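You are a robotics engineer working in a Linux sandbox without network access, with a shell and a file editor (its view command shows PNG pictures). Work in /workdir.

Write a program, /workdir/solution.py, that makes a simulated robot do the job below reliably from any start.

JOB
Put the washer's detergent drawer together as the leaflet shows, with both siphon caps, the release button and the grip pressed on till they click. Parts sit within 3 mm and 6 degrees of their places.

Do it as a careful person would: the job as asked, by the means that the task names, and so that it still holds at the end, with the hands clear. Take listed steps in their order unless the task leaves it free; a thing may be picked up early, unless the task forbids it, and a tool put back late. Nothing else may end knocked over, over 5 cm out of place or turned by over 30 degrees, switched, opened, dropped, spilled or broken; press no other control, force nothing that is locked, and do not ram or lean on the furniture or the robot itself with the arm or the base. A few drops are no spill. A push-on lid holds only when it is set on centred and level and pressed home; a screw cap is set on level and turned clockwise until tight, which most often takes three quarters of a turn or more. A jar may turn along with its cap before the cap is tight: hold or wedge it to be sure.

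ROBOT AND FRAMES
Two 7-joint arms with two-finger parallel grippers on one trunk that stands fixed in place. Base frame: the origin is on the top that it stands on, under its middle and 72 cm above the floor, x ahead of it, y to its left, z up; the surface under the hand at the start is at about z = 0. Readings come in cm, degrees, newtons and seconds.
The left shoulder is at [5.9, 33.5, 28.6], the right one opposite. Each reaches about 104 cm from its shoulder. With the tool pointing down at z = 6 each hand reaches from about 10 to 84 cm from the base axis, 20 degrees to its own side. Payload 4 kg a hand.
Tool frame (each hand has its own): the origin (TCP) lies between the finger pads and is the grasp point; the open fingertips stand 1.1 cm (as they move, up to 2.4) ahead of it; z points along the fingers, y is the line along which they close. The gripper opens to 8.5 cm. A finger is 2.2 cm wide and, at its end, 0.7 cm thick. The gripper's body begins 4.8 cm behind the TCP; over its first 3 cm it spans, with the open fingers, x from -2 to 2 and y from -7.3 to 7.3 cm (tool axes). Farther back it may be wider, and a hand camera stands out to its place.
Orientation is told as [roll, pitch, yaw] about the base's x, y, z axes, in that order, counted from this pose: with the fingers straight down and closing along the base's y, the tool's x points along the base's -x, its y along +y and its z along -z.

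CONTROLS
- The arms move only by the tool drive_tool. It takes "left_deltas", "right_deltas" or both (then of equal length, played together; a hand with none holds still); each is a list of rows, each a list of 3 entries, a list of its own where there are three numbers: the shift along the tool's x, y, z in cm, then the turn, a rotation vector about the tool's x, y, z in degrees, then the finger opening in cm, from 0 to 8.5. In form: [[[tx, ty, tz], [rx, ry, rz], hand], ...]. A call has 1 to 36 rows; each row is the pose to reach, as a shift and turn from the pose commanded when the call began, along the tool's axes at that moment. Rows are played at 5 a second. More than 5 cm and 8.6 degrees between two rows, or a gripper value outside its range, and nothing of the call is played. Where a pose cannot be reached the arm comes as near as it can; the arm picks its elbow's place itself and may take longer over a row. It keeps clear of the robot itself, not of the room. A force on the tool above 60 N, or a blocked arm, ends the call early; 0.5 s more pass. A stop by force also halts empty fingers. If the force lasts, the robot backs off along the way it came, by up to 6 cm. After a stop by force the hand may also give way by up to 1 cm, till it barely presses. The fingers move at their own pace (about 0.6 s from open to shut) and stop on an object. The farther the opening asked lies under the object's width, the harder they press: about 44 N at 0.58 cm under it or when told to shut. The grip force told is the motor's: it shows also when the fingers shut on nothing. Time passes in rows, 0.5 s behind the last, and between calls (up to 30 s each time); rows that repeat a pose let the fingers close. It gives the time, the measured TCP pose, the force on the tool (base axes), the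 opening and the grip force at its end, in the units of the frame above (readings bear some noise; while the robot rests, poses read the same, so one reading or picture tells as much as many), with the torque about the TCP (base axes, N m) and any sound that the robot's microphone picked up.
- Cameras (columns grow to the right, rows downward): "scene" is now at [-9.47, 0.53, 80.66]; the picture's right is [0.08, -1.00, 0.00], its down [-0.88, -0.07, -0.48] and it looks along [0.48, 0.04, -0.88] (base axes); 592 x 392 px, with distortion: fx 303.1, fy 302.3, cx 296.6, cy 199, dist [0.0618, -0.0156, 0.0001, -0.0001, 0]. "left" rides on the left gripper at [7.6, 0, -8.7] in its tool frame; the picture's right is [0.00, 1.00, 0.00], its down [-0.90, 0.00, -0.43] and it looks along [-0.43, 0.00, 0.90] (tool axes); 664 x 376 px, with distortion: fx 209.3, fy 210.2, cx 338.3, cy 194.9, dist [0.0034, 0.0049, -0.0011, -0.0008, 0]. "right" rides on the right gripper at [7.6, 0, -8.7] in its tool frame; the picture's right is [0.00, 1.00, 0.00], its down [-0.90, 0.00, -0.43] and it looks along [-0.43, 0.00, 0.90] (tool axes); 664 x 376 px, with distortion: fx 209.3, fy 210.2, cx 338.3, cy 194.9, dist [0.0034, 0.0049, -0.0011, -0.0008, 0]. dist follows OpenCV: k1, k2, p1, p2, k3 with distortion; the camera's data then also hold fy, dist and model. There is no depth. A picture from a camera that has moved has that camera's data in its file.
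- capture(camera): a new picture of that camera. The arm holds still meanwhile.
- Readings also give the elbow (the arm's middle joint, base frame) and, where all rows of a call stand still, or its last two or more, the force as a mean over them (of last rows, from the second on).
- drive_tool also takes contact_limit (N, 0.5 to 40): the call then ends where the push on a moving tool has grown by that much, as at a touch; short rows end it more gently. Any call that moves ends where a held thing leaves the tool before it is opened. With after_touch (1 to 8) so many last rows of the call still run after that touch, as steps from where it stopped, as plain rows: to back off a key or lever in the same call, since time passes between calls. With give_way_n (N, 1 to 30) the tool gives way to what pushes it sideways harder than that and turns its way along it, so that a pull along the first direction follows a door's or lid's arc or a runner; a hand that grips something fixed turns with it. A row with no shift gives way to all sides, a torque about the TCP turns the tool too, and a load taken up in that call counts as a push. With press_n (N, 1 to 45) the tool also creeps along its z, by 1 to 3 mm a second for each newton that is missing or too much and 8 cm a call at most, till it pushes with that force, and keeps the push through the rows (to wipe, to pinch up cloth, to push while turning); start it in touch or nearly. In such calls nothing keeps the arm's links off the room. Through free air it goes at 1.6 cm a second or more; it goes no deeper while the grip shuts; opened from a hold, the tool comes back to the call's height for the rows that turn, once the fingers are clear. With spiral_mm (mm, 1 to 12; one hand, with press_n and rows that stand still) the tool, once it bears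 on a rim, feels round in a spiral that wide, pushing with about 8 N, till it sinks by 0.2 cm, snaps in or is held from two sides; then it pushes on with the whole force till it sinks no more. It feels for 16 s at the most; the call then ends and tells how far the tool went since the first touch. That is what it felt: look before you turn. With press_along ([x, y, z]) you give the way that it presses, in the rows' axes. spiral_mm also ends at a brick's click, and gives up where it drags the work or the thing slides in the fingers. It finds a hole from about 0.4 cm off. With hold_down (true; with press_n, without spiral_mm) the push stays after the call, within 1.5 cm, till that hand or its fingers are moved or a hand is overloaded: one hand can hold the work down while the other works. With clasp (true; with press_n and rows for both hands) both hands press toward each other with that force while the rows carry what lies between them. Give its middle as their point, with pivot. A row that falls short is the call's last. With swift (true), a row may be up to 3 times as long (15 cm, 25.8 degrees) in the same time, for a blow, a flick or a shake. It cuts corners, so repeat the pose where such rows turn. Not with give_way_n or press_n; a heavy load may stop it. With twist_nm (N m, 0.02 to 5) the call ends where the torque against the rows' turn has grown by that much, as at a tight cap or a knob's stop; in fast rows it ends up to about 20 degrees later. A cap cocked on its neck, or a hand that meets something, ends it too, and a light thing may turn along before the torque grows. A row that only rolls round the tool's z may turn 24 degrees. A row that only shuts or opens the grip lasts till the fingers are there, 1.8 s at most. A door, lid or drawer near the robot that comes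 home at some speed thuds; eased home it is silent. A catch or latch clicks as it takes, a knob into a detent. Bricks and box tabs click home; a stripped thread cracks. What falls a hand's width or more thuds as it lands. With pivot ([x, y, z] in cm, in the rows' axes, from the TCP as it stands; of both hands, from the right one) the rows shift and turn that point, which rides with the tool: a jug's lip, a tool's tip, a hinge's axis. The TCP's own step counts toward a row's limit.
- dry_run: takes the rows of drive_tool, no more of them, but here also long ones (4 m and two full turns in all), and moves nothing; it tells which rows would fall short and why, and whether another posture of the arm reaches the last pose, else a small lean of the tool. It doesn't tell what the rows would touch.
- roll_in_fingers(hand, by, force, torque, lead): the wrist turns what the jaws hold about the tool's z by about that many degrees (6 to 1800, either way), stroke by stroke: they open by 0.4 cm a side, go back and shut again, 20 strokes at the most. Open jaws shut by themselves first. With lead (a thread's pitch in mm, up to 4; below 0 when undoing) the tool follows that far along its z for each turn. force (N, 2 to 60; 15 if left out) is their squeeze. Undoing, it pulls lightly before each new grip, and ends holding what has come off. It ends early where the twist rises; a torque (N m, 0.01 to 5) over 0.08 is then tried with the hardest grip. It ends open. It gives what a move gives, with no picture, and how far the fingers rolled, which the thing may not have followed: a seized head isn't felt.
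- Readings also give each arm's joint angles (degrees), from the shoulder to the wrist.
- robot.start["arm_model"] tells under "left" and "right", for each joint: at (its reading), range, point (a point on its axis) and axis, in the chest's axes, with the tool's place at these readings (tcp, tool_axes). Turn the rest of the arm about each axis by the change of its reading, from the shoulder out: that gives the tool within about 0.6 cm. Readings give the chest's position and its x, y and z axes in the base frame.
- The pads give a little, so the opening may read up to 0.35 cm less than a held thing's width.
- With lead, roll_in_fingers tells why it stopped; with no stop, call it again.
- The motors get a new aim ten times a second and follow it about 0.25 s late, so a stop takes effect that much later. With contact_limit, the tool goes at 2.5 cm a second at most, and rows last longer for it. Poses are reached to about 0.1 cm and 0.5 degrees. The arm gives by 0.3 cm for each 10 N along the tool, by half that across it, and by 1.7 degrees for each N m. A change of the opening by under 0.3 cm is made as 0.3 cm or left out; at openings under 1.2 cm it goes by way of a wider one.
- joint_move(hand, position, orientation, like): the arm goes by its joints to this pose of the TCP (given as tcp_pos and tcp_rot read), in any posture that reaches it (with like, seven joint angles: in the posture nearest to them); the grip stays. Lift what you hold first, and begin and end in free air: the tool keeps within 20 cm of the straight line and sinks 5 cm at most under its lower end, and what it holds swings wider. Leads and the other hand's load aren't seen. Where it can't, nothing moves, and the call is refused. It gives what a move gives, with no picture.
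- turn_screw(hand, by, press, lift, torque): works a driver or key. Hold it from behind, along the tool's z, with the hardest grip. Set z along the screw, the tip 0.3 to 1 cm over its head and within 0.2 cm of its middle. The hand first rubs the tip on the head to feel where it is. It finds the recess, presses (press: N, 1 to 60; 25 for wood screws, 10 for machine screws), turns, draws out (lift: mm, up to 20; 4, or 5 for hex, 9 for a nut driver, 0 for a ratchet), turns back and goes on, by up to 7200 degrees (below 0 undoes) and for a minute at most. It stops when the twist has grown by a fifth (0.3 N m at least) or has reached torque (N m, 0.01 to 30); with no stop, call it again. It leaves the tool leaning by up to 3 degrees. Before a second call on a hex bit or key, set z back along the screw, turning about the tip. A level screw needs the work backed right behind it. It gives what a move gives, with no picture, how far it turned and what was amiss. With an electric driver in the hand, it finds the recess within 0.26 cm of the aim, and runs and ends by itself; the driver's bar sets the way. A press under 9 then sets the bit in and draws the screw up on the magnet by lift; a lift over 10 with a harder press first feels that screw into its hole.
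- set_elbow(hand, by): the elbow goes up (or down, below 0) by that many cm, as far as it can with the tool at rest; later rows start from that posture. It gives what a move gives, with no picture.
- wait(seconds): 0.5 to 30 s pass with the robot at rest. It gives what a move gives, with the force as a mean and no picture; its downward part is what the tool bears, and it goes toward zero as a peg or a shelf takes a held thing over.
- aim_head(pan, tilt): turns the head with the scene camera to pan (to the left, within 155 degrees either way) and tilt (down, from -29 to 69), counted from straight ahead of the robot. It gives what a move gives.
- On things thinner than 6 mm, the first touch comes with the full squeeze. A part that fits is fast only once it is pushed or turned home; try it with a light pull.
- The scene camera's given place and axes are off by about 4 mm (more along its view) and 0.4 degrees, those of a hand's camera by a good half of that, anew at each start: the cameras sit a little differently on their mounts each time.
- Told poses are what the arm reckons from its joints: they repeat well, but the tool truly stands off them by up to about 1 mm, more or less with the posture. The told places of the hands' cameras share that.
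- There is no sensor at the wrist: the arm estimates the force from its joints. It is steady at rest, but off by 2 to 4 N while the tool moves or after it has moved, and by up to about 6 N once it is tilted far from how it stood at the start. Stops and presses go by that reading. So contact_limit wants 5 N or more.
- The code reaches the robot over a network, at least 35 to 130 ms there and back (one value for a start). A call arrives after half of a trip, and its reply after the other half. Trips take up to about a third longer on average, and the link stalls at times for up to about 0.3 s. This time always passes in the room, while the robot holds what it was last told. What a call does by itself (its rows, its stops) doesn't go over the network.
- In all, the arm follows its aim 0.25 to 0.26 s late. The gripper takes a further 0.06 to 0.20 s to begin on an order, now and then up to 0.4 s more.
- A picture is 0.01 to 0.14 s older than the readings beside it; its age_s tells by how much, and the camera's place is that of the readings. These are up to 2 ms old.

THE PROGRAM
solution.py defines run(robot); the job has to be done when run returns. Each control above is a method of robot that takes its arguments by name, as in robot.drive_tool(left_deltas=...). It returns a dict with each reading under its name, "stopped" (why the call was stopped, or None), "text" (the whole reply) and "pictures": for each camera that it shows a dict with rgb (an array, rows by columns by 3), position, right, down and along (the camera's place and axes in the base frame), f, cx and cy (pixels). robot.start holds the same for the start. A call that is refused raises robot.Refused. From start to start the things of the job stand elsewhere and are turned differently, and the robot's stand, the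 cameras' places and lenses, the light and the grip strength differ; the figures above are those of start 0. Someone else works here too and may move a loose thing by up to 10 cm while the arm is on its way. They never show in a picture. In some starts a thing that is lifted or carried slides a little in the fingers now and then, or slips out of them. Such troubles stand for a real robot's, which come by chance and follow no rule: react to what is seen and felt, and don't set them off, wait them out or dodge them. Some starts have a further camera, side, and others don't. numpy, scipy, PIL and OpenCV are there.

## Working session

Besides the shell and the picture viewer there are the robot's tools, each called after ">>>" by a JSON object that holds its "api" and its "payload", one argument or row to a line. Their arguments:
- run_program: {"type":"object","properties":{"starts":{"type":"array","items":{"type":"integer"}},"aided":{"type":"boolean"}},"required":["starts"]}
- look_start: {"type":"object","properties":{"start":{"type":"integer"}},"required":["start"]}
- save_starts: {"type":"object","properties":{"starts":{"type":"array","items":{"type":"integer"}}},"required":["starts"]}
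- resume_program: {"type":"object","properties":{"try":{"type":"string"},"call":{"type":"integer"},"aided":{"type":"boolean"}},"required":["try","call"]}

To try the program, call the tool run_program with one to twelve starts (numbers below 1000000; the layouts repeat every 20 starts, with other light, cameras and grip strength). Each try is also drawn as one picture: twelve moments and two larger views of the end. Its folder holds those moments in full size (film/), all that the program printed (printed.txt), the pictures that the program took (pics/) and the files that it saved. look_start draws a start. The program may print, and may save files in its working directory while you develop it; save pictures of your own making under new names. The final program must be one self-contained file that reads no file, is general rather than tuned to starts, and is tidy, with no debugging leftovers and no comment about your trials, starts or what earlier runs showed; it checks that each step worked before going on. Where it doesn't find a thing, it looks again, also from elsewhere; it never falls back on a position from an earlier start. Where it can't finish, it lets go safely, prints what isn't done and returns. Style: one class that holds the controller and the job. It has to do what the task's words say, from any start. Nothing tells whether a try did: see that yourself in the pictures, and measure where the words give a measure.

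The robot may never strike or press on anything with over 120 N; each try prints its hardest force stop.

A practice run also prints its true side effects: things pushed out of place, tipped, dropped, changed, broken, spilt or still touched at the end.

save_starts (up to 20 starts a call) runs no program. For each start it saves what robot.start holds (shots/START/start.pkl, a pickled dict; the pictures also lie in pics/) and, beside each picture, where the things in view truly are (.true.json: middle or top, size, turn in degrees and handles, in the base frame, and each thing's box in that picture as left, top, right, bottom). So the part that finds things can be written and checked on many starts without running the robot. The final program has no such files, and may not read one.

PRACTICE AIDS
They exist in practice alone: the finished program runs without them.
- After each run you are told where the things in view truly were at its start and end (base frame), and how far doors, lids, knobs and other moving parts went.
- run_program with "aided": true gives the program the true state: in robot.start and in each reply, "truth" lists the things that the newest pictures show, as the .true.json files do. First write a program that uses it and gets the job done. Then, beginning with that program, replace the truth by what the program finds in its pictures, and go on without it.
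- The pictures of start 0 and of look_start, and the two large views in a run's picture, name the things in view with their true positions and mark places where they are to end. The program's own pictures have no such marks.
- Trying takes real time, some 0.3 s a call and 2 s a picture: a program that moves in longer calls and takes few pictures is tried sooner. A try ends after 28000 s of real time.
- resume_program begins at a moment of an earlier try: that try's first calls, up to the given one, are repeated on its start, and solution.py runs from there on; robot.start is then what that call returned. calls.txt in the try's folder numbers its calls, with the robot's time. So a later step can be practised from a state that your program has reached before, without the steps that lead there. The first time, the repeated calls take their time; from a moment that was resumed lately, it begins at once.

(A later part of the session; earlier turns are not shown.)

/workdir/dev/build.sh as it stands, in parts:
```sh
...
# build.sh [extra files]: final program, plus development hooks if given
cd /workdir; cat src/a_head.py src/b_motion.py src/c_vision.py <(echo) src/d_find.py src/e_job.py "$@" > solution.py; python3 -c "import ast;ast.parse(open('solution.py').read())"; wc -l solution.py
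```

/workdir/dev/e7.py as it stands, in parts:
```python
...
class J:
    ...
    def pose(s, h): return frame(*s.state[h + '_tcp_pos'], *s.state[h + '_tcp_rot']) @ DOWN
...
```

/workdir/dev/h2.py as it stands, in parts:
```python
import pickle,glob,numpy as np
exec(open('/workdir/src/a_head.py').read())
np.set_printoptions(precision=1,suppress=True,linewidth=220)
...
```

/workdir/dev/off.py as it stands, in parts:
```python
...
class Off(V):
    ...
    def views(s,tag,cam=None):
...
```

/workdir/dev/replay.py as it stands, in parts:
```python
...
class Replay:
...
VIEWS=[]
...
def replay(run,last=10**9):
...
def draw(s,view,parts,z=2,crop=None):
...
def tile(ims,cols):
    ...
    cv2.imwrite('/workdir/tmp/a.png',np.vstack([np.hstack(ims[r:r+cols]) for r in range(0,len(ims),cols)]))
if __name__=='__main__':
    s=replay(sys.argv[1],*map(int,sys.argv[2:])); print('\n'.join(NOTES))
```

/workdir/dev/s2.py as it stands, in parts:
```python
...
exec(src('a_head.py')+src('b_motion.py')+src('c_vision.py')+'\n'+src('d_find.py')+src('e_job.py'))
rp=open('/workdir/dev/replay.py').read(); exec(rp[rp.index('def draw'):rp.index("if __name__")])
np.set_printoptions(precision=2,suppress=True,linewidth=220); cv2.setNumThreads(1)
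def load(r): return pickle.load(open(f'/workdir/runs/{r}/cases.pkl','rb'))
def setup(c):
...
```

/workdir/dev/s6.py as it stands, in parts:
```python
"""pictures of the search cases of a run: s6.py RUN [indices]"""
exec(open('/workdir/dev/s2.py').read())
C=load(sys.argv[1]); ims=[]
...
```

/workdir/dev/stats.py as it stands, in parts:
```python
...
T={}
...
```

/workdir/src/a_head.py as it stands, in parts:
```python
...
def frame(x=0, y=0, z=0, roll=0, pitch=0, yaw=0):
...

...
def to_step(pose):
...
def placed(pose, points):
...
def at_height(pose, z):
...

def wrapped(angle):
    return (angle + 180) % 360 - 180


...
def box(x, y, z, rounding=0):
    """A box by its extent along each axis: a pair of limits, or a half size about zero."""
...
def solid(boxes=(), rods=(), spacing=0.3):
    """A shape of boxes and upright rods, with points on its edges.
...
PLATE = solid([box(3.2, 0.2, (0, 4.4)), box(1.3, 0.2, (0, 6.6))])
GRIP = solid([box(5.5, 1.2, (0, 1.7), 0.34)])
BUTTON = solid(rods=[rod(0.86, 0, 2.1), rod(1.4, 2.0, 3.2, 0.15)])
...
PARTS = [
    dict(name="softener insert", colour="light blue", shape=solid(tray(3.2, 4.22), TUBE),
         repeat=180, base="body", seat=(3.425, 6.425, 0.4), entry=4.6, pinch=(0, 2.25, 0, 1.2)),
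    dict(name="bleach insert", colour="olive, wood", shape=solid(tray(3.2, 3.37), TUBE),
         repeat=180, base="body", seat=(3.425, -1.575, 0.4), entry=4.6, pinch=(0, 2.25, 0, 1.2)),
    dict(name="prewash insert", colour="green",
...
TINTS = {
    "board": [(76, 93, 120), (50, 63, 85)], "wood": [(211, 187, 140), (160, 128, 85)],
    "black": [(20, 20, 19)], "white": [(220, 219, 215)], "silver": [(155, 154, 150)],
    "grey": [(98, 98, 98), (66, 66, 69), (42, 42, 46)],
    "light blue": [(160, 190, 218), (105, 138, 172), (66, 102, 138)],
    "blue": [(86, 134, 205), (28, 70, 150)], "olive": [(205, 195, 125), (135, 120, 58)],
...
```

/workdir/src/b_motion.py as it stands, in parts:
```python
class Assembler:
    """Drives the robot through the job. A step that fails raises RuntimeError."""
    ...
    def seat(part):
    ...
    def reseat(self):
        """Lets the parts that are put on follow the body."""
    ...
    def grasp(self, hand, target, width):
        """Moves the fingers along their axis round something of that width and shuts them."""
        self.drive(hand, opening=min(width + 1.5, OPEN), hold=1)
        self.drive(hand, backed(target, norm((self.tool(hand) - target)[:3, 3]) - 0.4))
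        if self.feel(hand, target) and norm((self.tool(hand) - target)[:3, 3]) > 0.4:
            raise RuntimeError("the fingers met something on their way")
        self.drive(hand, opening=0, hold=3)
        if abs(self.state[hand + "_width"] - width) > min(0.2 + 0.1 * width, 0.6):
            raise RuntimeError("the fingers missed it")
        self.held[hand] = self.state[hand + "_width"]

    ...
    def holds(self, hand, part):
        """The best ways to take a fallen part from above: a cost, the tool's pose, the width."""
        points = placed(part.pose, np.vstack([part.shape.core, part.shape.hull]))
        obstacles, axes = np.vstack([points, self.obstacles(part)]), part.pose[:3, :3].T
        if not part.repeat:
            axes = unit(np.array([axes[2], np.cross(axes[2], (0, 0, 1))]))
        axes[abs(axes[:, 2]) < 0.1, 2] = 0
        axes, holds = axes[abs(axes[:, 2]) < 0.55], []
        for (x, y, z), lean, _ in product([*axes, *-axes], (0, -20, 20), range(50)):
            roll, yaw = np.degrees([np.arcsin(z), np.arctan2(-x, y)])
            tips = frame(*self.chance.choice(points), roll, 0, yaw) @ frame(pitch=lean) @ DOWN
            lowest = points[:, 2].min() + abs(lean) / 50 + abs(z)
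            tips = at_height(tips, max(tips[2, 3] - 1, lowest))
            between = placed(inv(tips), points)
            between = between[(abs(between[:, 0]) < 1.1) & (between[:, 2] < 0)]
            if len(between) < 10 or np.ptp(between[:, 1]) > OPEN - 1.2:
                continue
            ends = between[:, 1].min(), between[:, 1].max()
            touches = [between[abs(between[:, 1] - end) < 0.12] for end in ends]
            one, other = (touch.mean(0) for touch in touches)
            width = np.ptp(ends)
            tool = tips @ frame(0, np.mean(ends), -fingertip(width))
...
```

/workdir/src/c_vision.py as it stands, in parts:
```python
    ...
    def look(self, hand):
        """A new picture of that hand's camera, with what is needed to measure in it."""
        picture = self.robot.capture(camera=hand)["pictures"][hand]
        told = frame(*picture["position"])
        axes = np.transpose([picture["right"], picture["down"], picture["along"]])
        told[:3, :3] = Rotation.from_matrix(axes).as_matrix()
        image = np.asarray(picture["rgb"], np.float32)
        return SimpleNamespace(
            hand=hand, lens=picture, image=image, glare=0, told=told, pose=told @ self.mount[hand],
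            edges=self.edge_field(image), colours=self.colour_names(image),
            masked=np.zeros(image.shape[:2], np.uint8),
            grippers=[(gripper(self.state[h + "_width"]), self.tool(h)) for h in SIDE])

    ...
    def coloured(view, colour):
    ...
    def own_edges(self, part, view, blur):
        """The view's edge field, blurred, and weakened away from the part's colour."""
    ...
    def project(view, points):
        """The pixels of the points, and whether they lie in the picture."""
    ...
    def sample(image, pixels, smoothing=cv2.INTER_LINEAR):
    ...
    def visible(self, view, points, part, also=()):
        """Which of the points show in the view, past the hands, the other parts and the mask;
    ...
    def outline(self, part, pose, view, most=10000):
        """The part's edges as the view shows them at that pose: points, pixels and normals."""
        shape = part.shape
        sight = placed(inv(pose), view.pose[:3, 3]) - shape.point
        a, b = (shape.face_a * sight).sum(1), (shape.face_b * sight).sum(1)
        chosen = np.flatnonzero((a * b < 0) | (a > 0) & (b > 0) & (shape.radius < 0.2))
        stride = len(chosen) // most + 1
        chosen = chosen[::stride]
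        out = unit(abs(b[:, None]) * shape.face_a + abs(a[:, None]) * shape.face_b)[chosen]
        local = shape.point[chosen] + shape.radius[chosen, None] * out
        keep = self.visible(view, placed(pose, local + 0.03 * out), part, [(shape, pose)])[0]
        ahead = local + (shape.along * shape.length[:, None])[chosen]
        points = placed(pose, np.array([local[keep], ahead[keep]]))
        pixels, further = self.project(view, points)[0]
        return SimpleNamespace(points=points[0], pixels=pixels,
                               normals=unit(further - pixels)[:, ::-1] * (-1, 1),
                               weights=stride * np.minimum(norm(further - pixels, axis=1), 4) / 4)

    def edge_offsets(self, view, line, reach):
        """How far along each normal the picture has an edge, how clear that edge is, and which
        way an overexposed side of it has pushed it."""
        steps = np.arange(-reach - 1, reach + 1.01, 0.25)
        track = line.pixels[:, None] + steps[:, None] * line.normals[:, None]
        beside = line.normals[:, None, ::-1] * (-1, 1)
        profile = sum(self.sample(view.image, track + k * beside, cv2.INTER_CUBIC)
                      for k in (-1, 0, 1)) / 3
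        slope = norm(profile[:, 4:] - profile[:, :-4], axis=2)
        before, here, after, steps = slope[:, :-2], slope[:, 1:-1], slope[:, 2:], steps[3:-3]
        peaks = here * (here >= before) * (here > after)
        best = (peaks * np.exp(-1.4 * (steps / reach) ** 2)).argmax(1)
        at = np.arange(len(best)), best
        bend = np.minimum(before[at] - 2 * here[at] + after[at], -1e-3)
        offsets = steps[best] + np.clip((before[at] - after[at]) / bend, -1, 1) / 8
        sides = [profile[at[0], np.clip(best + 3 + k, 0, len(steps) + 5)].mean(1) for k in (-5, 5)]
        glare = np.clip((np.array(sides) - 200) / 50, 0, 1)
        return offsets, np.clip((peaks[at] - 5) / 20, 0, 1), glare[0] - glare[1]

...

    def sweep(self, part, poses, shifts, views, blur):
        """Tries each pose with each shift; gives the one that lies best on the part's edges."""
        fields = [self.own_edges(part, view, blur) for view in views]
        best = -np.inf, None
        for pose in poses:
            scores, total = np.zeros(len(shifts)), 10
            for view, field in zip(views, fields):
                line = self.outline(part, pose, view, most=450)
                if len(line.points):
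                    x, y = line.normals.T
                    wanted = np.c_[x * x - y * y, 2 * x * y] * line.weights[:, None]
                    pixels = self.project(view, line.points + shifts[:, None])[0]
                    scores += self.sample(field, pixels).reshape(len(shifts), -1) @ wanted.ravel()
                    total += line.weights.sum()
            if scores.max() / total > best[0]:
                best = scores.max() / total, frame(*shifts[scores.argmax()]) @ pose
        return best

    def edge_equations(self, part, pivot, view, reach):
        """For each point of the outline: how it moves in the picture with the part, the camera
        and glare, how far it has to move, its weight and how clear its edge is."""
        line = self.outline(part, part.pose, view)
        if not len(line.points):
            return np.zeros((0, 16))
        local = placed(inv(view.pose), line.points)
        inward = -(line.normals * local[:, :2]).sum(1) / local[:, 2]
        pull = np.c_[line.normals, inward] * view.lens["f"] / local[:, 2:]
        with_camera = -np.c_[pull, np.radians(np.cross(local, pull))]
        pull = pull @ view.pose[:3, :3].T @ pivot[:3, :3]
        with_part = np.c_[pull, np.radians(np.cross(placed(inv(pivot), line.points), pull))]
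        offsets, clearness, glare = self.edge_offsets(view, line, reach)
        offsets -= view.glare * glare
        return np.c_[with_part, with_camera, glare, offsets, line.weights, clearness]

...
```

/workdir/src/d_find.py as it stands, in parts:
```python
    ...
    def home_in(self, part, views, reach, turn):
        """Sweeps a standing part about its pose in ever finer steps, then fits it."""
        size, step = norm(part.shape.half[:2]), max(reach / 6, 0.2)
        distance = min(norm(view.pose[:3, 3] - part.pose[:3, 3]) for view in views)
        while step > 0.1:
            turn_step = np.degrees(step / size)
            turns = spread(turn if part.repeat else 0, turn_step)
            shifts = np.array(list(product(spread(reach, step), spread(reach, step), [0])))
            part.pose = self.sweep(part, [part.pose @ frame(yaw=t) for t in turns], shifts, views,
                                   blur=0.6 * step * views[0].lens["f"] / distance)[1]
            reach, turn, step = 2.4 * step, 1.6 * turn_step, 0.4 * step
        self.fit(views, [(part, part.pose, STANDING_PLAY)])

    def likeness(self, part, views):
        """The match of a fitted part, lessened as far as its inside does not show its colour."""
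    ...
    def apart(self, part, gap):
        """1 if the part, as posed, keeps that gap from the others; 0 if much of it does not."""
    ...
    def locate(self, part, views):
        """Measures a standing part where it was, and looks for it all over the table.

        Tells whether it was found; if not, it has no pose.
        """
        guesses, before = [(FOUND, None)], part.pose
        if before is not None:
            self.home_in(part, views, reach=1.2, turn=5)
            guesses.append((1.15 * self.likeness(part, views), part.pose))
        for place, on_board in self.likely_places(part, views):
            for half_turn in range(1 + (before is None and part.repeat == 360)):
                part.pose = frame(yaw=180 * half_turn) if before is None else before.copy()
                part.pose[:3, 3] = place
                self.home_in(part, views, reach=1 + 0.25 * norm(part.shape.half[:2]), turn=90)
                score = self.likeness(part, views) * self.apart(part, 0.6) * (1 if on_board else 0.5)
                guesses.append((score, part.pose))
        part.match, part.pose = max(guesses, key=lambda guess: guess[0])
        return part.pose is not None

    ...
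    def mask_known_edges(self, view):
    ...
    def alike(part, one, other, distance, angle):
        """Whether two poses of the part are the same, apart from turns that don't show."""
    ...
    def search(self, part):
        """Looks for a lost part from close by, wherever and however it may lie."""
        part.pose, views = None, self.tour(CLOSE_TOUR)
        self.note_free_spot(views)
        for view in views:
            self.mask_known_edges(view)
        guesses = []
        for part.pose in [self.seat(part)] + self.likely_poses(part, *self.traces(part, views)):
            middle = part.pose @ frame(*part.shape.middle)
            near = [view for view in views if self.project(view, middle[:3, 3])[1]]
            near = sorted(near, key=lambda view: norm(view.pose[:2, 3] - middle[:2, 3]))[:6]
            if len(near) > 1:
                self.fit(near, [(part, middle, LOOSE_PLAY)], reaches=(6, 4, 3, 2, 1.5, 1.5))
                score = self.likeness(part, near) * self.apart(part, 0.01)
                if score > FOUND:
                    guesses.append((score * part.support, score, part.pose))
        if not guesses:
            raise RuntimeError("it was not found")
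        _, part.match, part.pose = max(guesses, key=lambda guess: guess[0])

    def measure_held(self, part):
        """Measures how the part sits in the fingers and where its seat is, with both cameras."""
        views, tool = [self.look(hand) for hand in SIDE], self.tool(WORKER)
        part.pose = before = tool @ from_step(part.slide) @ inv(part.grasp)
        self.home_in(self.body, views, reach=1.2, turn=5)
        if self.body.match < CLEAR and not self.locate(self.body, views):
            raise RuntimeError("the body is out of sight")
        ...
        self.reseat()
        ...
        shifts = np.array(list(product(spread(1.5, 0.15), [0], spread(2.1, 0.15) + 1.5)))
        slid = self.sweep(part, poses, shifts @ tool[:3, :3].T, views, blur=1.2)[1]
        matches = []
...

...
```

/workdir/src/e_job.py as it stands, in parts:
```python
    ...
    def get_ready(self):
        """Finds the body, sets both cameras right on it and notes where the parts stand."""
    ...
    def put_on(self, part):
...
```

View /workdir/tmp/a.png

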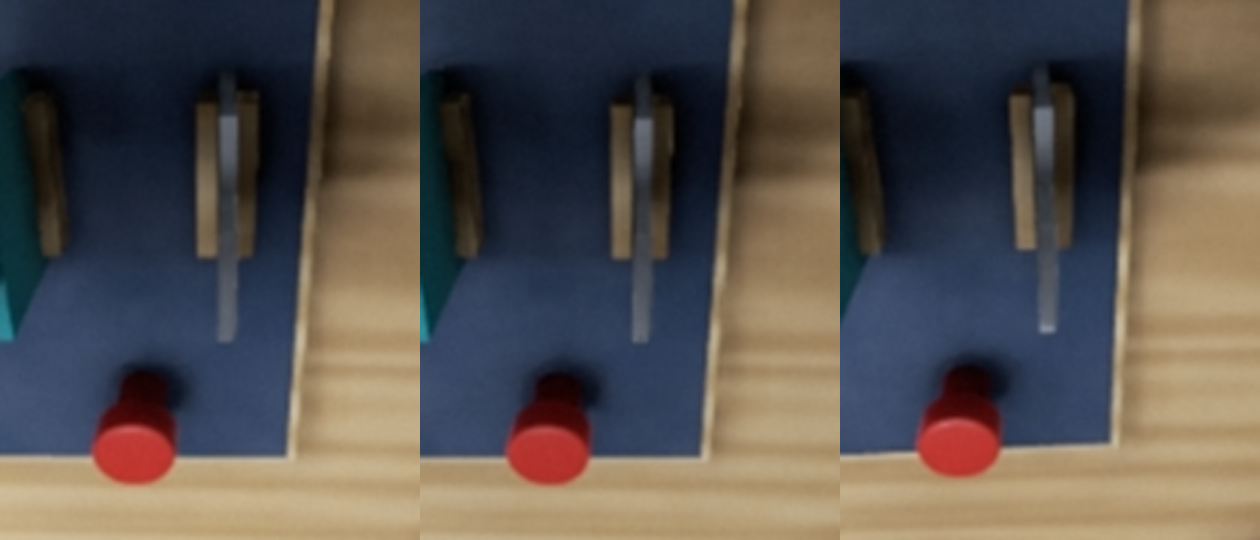

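```bash
cd /workdir && python3 dev/stats.py 015 | tail -11; cat > tmp/t.py <<'EOF'
import sys; sys.argv=['']
rp=open('/workdir/dev/replay.py').read(); exec(rp[:rp.index("if __name__")])
r=Replay('020_start22',23); s=Assembler(r); s.get_ready(); p=s.parts[6]
hi=s.home_in; ims=[]
def home(part,views,**k):
    b=part.pose.copy(); hi(part,views,**k); print(to_step(b),'->',to_step(part.pose),'match %.2f like %.2f'%(part.match,s.likeness(part,views))); ims.append(draw(s,views[0],[part],4,((30.5,-20,5),320,560)))
s.home_in=home
try: s.put_on(p)
except Exception as e: print(repr(e))
v=VIEWS[-1]; v.image=np.float32([t[0] for t in TINTS.values()])[v.colours]; ims=ims[:3]+[draw(s,v,[],4,((30.5,-20,5),320,560))]
tile(ims,4)
EOF
python3 tmp/t.py
```

```text
body       locate3 0.57
front      locate3 0.46 locate1 0.39 held 0.54 body 0.55 check 0.50 -err -0.09
softener i locate3 0.33 locate1 0.68 held 0.62 body 0.64 check 0.55 -err -0.07
grip       locate3 0.52 locate1 0.33 held 0.45 body 0.55 check 0.71 -err -0.09
bleach ins locate3 0.53 locate1 0.77 held 0.65 body 0.59 check 0.51 -err -0.09
prewash in locate3 0.64 locate1 0.70 held 0.56 body 0.53 check 0.43 -err -0.09
liquid gat locate3 0.18 locate1 0.18 held 0.63 body 0.53 check 0.39 -err -0.05 locate4 0.18
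outlet gri locate3 0.35 locate1 0.30 held 0.61 body 0.50 check 0.44 -err -0.09
blue sipho locate3 0.50 locate1 0.33 held 0.26 body 0.62 check 0.30 -err -0.04
yellow sip locate3 0.59 locate1 0.53 held 0.45 body 0.60 check 0.36 -err -0.08
release bu locate3 0.60 locate1 0.47 held 0.28 body 0.56 check 0.37 -err -0.07
[ 30.74 -19.57   0.9   -0.03   0.     0.23] -> [ 31.5  -19.53   0.9   -0.06   0.     0.7 ] match 0.05 like 0.01
[ 33.5  -19.5    0.9   -0.03   0.     0.23] -> [ 32.1  -19.52   0.9   -0.06   0.     0.38] match 0.05 like 0.01
[ 38.   -27.     0.9   -0.03   0.     0.23] -> [ 37.1  -29.72   0.9    0.02   0.06  86.81] match 0.24 like 0.24
RuntimeError('it is not where it was')
```

View /workdir/tmp/a.png

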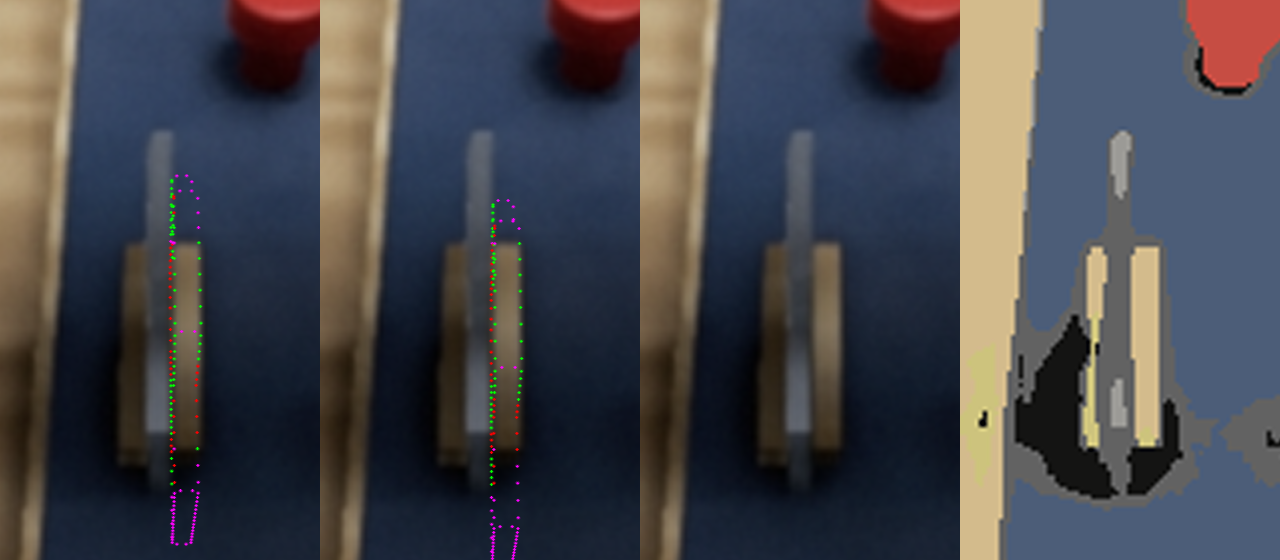

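```bash
cd /workdir && cat > dev/r1.py <<'EOF'
"""regression of get_ready and of the hover views on logged tries: r1.py HALF [fresh] [code]"""
import sys,glob,re; ARG=sys.argv[1:]; sys.argv=['']
rp=open('/workdir/dev/replay.py').read(); exec(rp[:rp.index("if __name__")])
if ARG[2:]: exec(ARG[2])
TRUE={'soft':(40.7,30.5),'blea':(40.7,13),'prew':(40.7,-16.5),'liqu':(30.5,-14),'outl':(30.5,-20),'fron':(26.3,33),'blue':(41,21.5),'yell':(41,4.8),'rele':(21.5,-17),'grip':(36.5,40)}
runs=[f.split('/')[-2] for p in ('014','015','016','020') for f in sorted(glob.glob(f'/workdir/runs/{p}*/notes.txt'))][int(ARG[0])::2]
low={}
for r in runs:
    R=Replay(r,10**9); s=Assembler(R); cache=f'/workdir/tmp/ready_{r}.pkl'
    if ARG[1]=='fresh' or not os.path.exists(cache):
        try: s.get_ready()
        except End: continue
        pickle.dump(([p.pose for p in [s.body]+s.parts],s.mount),open(cache,'wb'))
        for p in s.parts:
            e=9 if p.pose is None else norm(p.pose[:2,3]-TRUE[p.name[:4]]); low.setdefault('survey '+p.name[:4],[]).append(p.match)
            if e>.7: print(r,'survey',p.name,'off %.2f'%e,'%.2f'%p.match)
    poses,s.mount=pickle.load(open(cache,'rb'))
    for p,q in zip([s.body]+s.parts,poses): p.pose=q
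    last={}
    for l in open(f'/workdir/runs/{r}/notes.txt'):
        m=re.search(r'#(\d+) locate (\D+) 1 [\d.]+ (?:\[(.*?)\]|None)',l)
        if 'RAISED' in l and not(r[:3]=='020' and 'where' in l): break
        if 'done' in l: p=[p for p in s.parts if p.name in l][0]; p.seated=True; s.reseat()
        if not m: continue
        p=[p for p in s.parts if p.name==m[2]][0]; n=int(m[1]); R.log=[0]*n; s.state=R.all[n-1][2]
        want=np.array(m[3].split(),float)[:2] if m[3] else TRUE[p.name[:4]]
        if p.pose is None: continue
        s.locate(p,[s.look('left')]); low.setdefault(p.name[:4],[]).append(p.match)
        e=9 if p.pose is None else norm(p.pose[:2,3]-want)
        if e>.25: print(r,n,p.name,'off %.2f'%e,'%.2f'%p.match,flush=True)
        if r[:3]=='020': break
print(len(runs),'runs',' '.join('%s %.2f'%(k,min(v)) for k,v in low.items()))
EOF
python3 - <<'EOF'
def sub(f,a,b):
    s=open(f).read(); assert s.count(a)==1,(f,a,s.count(a)); open(f,'w').write(s.replace(a,b))
C='/workdir/src/c_vision.py'
s=open(C).read()
i,j=s.index('    def sweep('),s.index('    def edge_equations(')
s=s[:i]+'''    def sweep(self, part, poses, shifts, views, blur):
        """Tries each pose with each shift; gives the one that suits the edges and colours best."""
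        fields = [(self.own_edges(part, view, blur), self.coloured(view, part.colour))
                  for view in views]
        guesses = []
        for pose in poses:
            core = placed(pose, part.shape.core[:60])
            on_edges, length, in_colour, count = np.zeros(len(shifts)), 10, 0, 10
            for view, (edges, colour) in zip(views, fields):
                line = self.outline(part, pose, view, most=450)
                inside = core[self.visible(view, core, part)[0]]
                if len(line.points) and len(inside):
                    x, y = line.normals.T
                    wanted = np.c_[x * x - y * y, 2 * x * y] * line.weights[:, None]
                    pixels = self.project(view, line.points + shifts[:, None])[0]
                    on_edges += self.sample(edges, pixels).reshape(len(shifts), -1) @ wanted.ravel()
                    pixels = self.project(view, inside + shifts[:, None])[0]
                    in_colour += self.sample(colour, pixels).sum(1)
                    length, count = length + line.weights.sum(), count + len(inside)
            scores = on_edges / length + TINT * in_colour / count
            guesses.append((scores.max(), frame(*shifts[scores.argmax()]) @ pose))
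        return best(guesses)[1]

'''+s[j:]
s=s.replace("best = (peaks","chosen = (peaks").replace("np.arange(len(best)), best","np.arange(len(chosen)), chosen").replace("steps[best]","steps[chosen]").replace("np.clip(best + 3","np.clip(chosen + 3")
open(C,'w').write(s)
D='/workdir/src/d_find.py'
sub(D,'''/ distance)[1]''','''/ distance)''')
sub(D,'''views, blur=1.2)[1]''','''views, blur=1.2)''')
sub(D,'''        part.match, part.pose = max(guesses, key=lambda guess: guess[0])
''','''        part.match, part.pose = best(guesses)
''')
sub(D,'''max(guesses, key=lambda guess: guess[0])''','''best(guesses)''')
sub('/workdir/src/a_head.py','''def wrapped(''','''def best(guesses):
    return max(guesses, key=lambda guess: guess[0])


def wrapped(''')
EOF
time (python3 dev/r1.py 0 fresh TINT=0.15 > tmp/o1 2>&1 & python3 dev/r1.py 1 fresh TINT=0.15 > tmp/o2 2>&1; wait); cat tmp/o1 tmp/o2 | cut -c1-400
```

```text
8 runs survey soft 0.36 survey blea 0.56 survey prew 0.63 survey blue 0.51 survey yell 0.60 survey liqu 0.38 survey outl 0.36 survey rele 0.59 survey fron 0.45 survey grip 0.53 soft 0.68 blea 0.74 prew 0.71 blue 0.32 yell 0.56 liqu 0.42 outl 0.35 rele 0.46 fron 0.33 grip 0.51
7 runs survey soft 0.37 survey blea 0.72 survey prew 0.83 survey blue 0.53 survey yell 0.64 survey liqu 0.48 survey outl 0.37 survey rele 0.67 survey fron 0.57 survey grip 0.51 soft 0.77 blea 0.88 prew 0.89 blue 0.41 yell 0.53 liqu 0.47 outl 0.42 rele 0.50 fron 0.49 grip 0.55
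real	2m42.496s
user	5m4.680s
sys	0m3.875s
```

```bash
cd /workdir && python3 - <<'EOF'
def sub(f,a,b):
    s=open(f).read(); assert s.count(a)==1,(f,a,s.count(a)); open(f,'w').write(s.replace(a,b))
A,B,C,D='src/a_head.py','src/b_motion.py','src/c_vision.py','src/d_find.py'
sub(C,'TINT * in_colour','0.15 * in_colour')
sub(B,'''            lowest = points[:, 2].min() + abs(lean) / 50 + abs(z)
            tips = at_height(tips, max(tips[2, 3] - 1, lowest))
''','''            tips = at_height(tips, max(tips[2, 3] - 1, floor + abs(lean) / 50 + abs(z)))
''')
sub(B,'''        axes, holds = axes[abs(axes[:, 2]) < 0.55], []
''','''        axes, holds = axes[abs(axes[:, 2]) < 0.55], []
        floor = min(points[:, 2].min(), points[:, 2].max() - 0.9)     # a flat part: press down
''')
sub(B,"[:3, 3]) > 0.4:\n            raise","[:3, 3]) > 0.6:\n            raise")
sub(A,"GRIP = solid([box(5.5, 1.2, (0, 1.7), 0.34)])","GRIP = solid([box(5.5, 1.2, (0, 1.7), 0.34), box(2.55, 0.33, (0, 0.2))])")
sub(C,"(shape.radius < 0.2))","(shape.radius < view.crease))")
sub(C,"masked=np.zeros(image.shape[:2], np.uint8),","masked=np.zeros(image.shape[:2], np.uint8), crease=0.2,")
sub(D,'''            self.mask_known_edges(view)
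''','''            self.mask_known_edges(view)
            view.crease = CREASE
''')
sub('dev/s2.py',"glare=0,","glare=0,crease=.2,")
EOF
cat > dev/s7.py <<'EOF'
"""search on cases: s7.py code RUN:k[:name] ..."""
exec(open('/workdir/dev/s2.py').read()); exec(sys.argv[1]); ims=[]
for a in sys.argv[2:]:
    r,k,*n=a.split(':'); r=[d for d in os.listdir('/workdir/runs') if d.startswith(r)][0]; c=dict(load(r)[int(k)])
    if n: c['name']=[p['name'] for p in PARTS if p['name'].startswith(n[0])][0]
    s,p,v=setup(c); G=[]; lk=s.likeness; s.likeness=lambda p,v:(G.append((lk(p,v)*s.apart(p,.01)*p.support,lk(p,v),p.pose)),lk(p,v))[1]
    if p.base.pose is None: p.base.pose=s.seat(p.base)
    try: s.search(p)
    except RuntimeError: pass
    G.sort(key=lambda g:-g[0]); K=[]
    for g in G:
        if len(K)<3 and not any(s.alike(p,q[2],g[2],.5,20) for q in K): K.append(g)
    print(a,p.name[:6],*['%.0f (%.2f) %s %s |'%(g[0],g[1],placed(g[2],p.shape.middle).round(1),g[2][:3,2].round(1)) for g in K],flush=True)
EOF
(python3 dev/s7.py CREASE=.4 018:0:grip 020:4 020:5 020:6 020:3 018:7 018:0:front > tmp/o1 2>&1 & python3 dev/s7.py CREASE=.2 018:0:grip 020:4 020:5 020:6 020:3 018:7 018:0:front > tmp/o2 2>&1; wait); cat tmp/o1; echo; cat tmp/o2
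```

```text
018:0:grip grip 159 (0.65) [36.4 40.2  1.7] [-0.  -0.1  1. ] | 128 (0.51) [36.4 40.2  1.8] [ 0.   0.1 -1. ] | 111 (0.51) [36.4 39.9  2.6] [-0.   0.7  0.7] |
020:4 grip 215 (0.64) [34.9  0.5  2. ] [-0.  1. -0.] | 189 (0.59) [34.9  0.6  2. ] [ 0. -1.  0.] | 135 (0.49) [36.1  0.6  2.1] [-0.  1. -0.] |
020:5 grip 189 (0.63) [35.5 -5.4  1.7] [0. 0. 1.] | 166 (0.52) [35.5 -5.4  1.8] [-0. -0. -1.] | 164 (0.51) [35.4 -5.3  2.7] [ 0.2  0.7 -0.7] |
020:6 grip 183 (0.62) [35.6 -5.4  1.7] [0. 0. 1.] | 161 (0.54) [35.5 -5.5  2.1] [-0.2 -0.7  0.7] | 161 (0.51) [35.6 -5.4  1.8] [-0. -0. -1.] |
020:3 front 206 (0.31) [28.5 -5.   2.6] [ 0.2  1.  -0. ] | 102 (0.23) [28.  -7.   2.6] [-0.2 -1.  -0. ] | 78 (0.21) [30.  -5.4  2.5] [ 0.2  1.  -0.1] |
018:7 front 252 (0.56) [34.5 -4.7  7. ] [-0.1 -0.7  0.7] | 148 (0.34) [35.2 -4.2  7.7] [-0.1 -0.7  0.7] | 88 (0.28) [35.2 -3.5  6.9] [ 0.1  0.7 -0.7] |
018:0:front front 242 (0.48) [26.2 33.   4.8] [-0. -0.  1.] | 146 (0.38) [27.8 33.1  4.8] [-0. -0.  1.] | 102 (0.33) [26.3 33.6  4.1] [ 0.   0.1 -1. ] |

018:0:grip grip 118 (0.57) [36.4 40.   2. ] [0. 1. 0.] | 98 (0.62) [36.4 40.2  1.7] [-0.  -0.1  1. ] | 96 (0.57) [36.4 40.1  2. ] [-0. -1. -0.] |
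020:4 grip 151 (0.64) [34.9  0.5  2.1] [-0.  1. -0.] | 127 (0.56) [34.9  0.6  2.1] [ 0. -1.  0.] | 96 (0.49) [35.9  0.6  2.2] [-0.  1. -0.] |
020:5 grip 149 (0.62) [35.5 -5.5  2. ] [-0.2 -0.7  0.6] | 136 (0.58) [35.5 -5.2  2.1] [-0.3 -1.  -0. ] | 131 (0.61) [35.5 -5.5  1.7] [0.  0.1 1. ] |
020:6 grip 141 (0.59) [35.6 -5.2  2.2] [-0.3 -1.  -0.1] | 137 (0.59) [35.6 -5.5  2.1] [-0.2 -0.7  0.6] | 131 (0.58) [35.6 -5.3  2.2] [0.3 1.  0. ] |
020:3 front 194 (0.36) [28.5 -4.9  2.6] [ 0.2  1.  -0. ] | 91 (0.25) [30.  -5.4  2.5] [ 0.2  1.  -0. ] | 88 (0.23) [28.7 -4.   2.6] [ 0.2  1.  -0. ] |
018:7 front 254 (0.62) [34.5 -4.7  7.1] [-0.1 -0.7  0.7] | 184 (0.55) [34.6 -4.   6.4] [ 0.1  0.7 -0.7] | 122 (0.34) [35.2 -4.2  7.7] [-0.1 -0.7  0.7] |
018:0:front front 143 (0.42) [26.1 33.1  4.3] [ 0. -0.  1.] | 114 (0.38) [27.8 33.1  4.7] [-0. -0.  1.] | 95 (0.37) [26.2 33.6  3.8] [-0.   0.1 -1. ] |
```

```bash
cd /workdir && ls && wc -l src/* && grep -n "CREASE" -r src dev/*.py | head
```

```text
dev
pics
runs
shots
solution.py
src
src_v1
start0
tmp
  276 src/a_head.py
  253 src/b_motion.py
  204 src/c_vision.py
  233 src/d_find.py
  198 src/e_job.py
 1164 total
src/d_find.py:189:            view.crease = CREASE
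```

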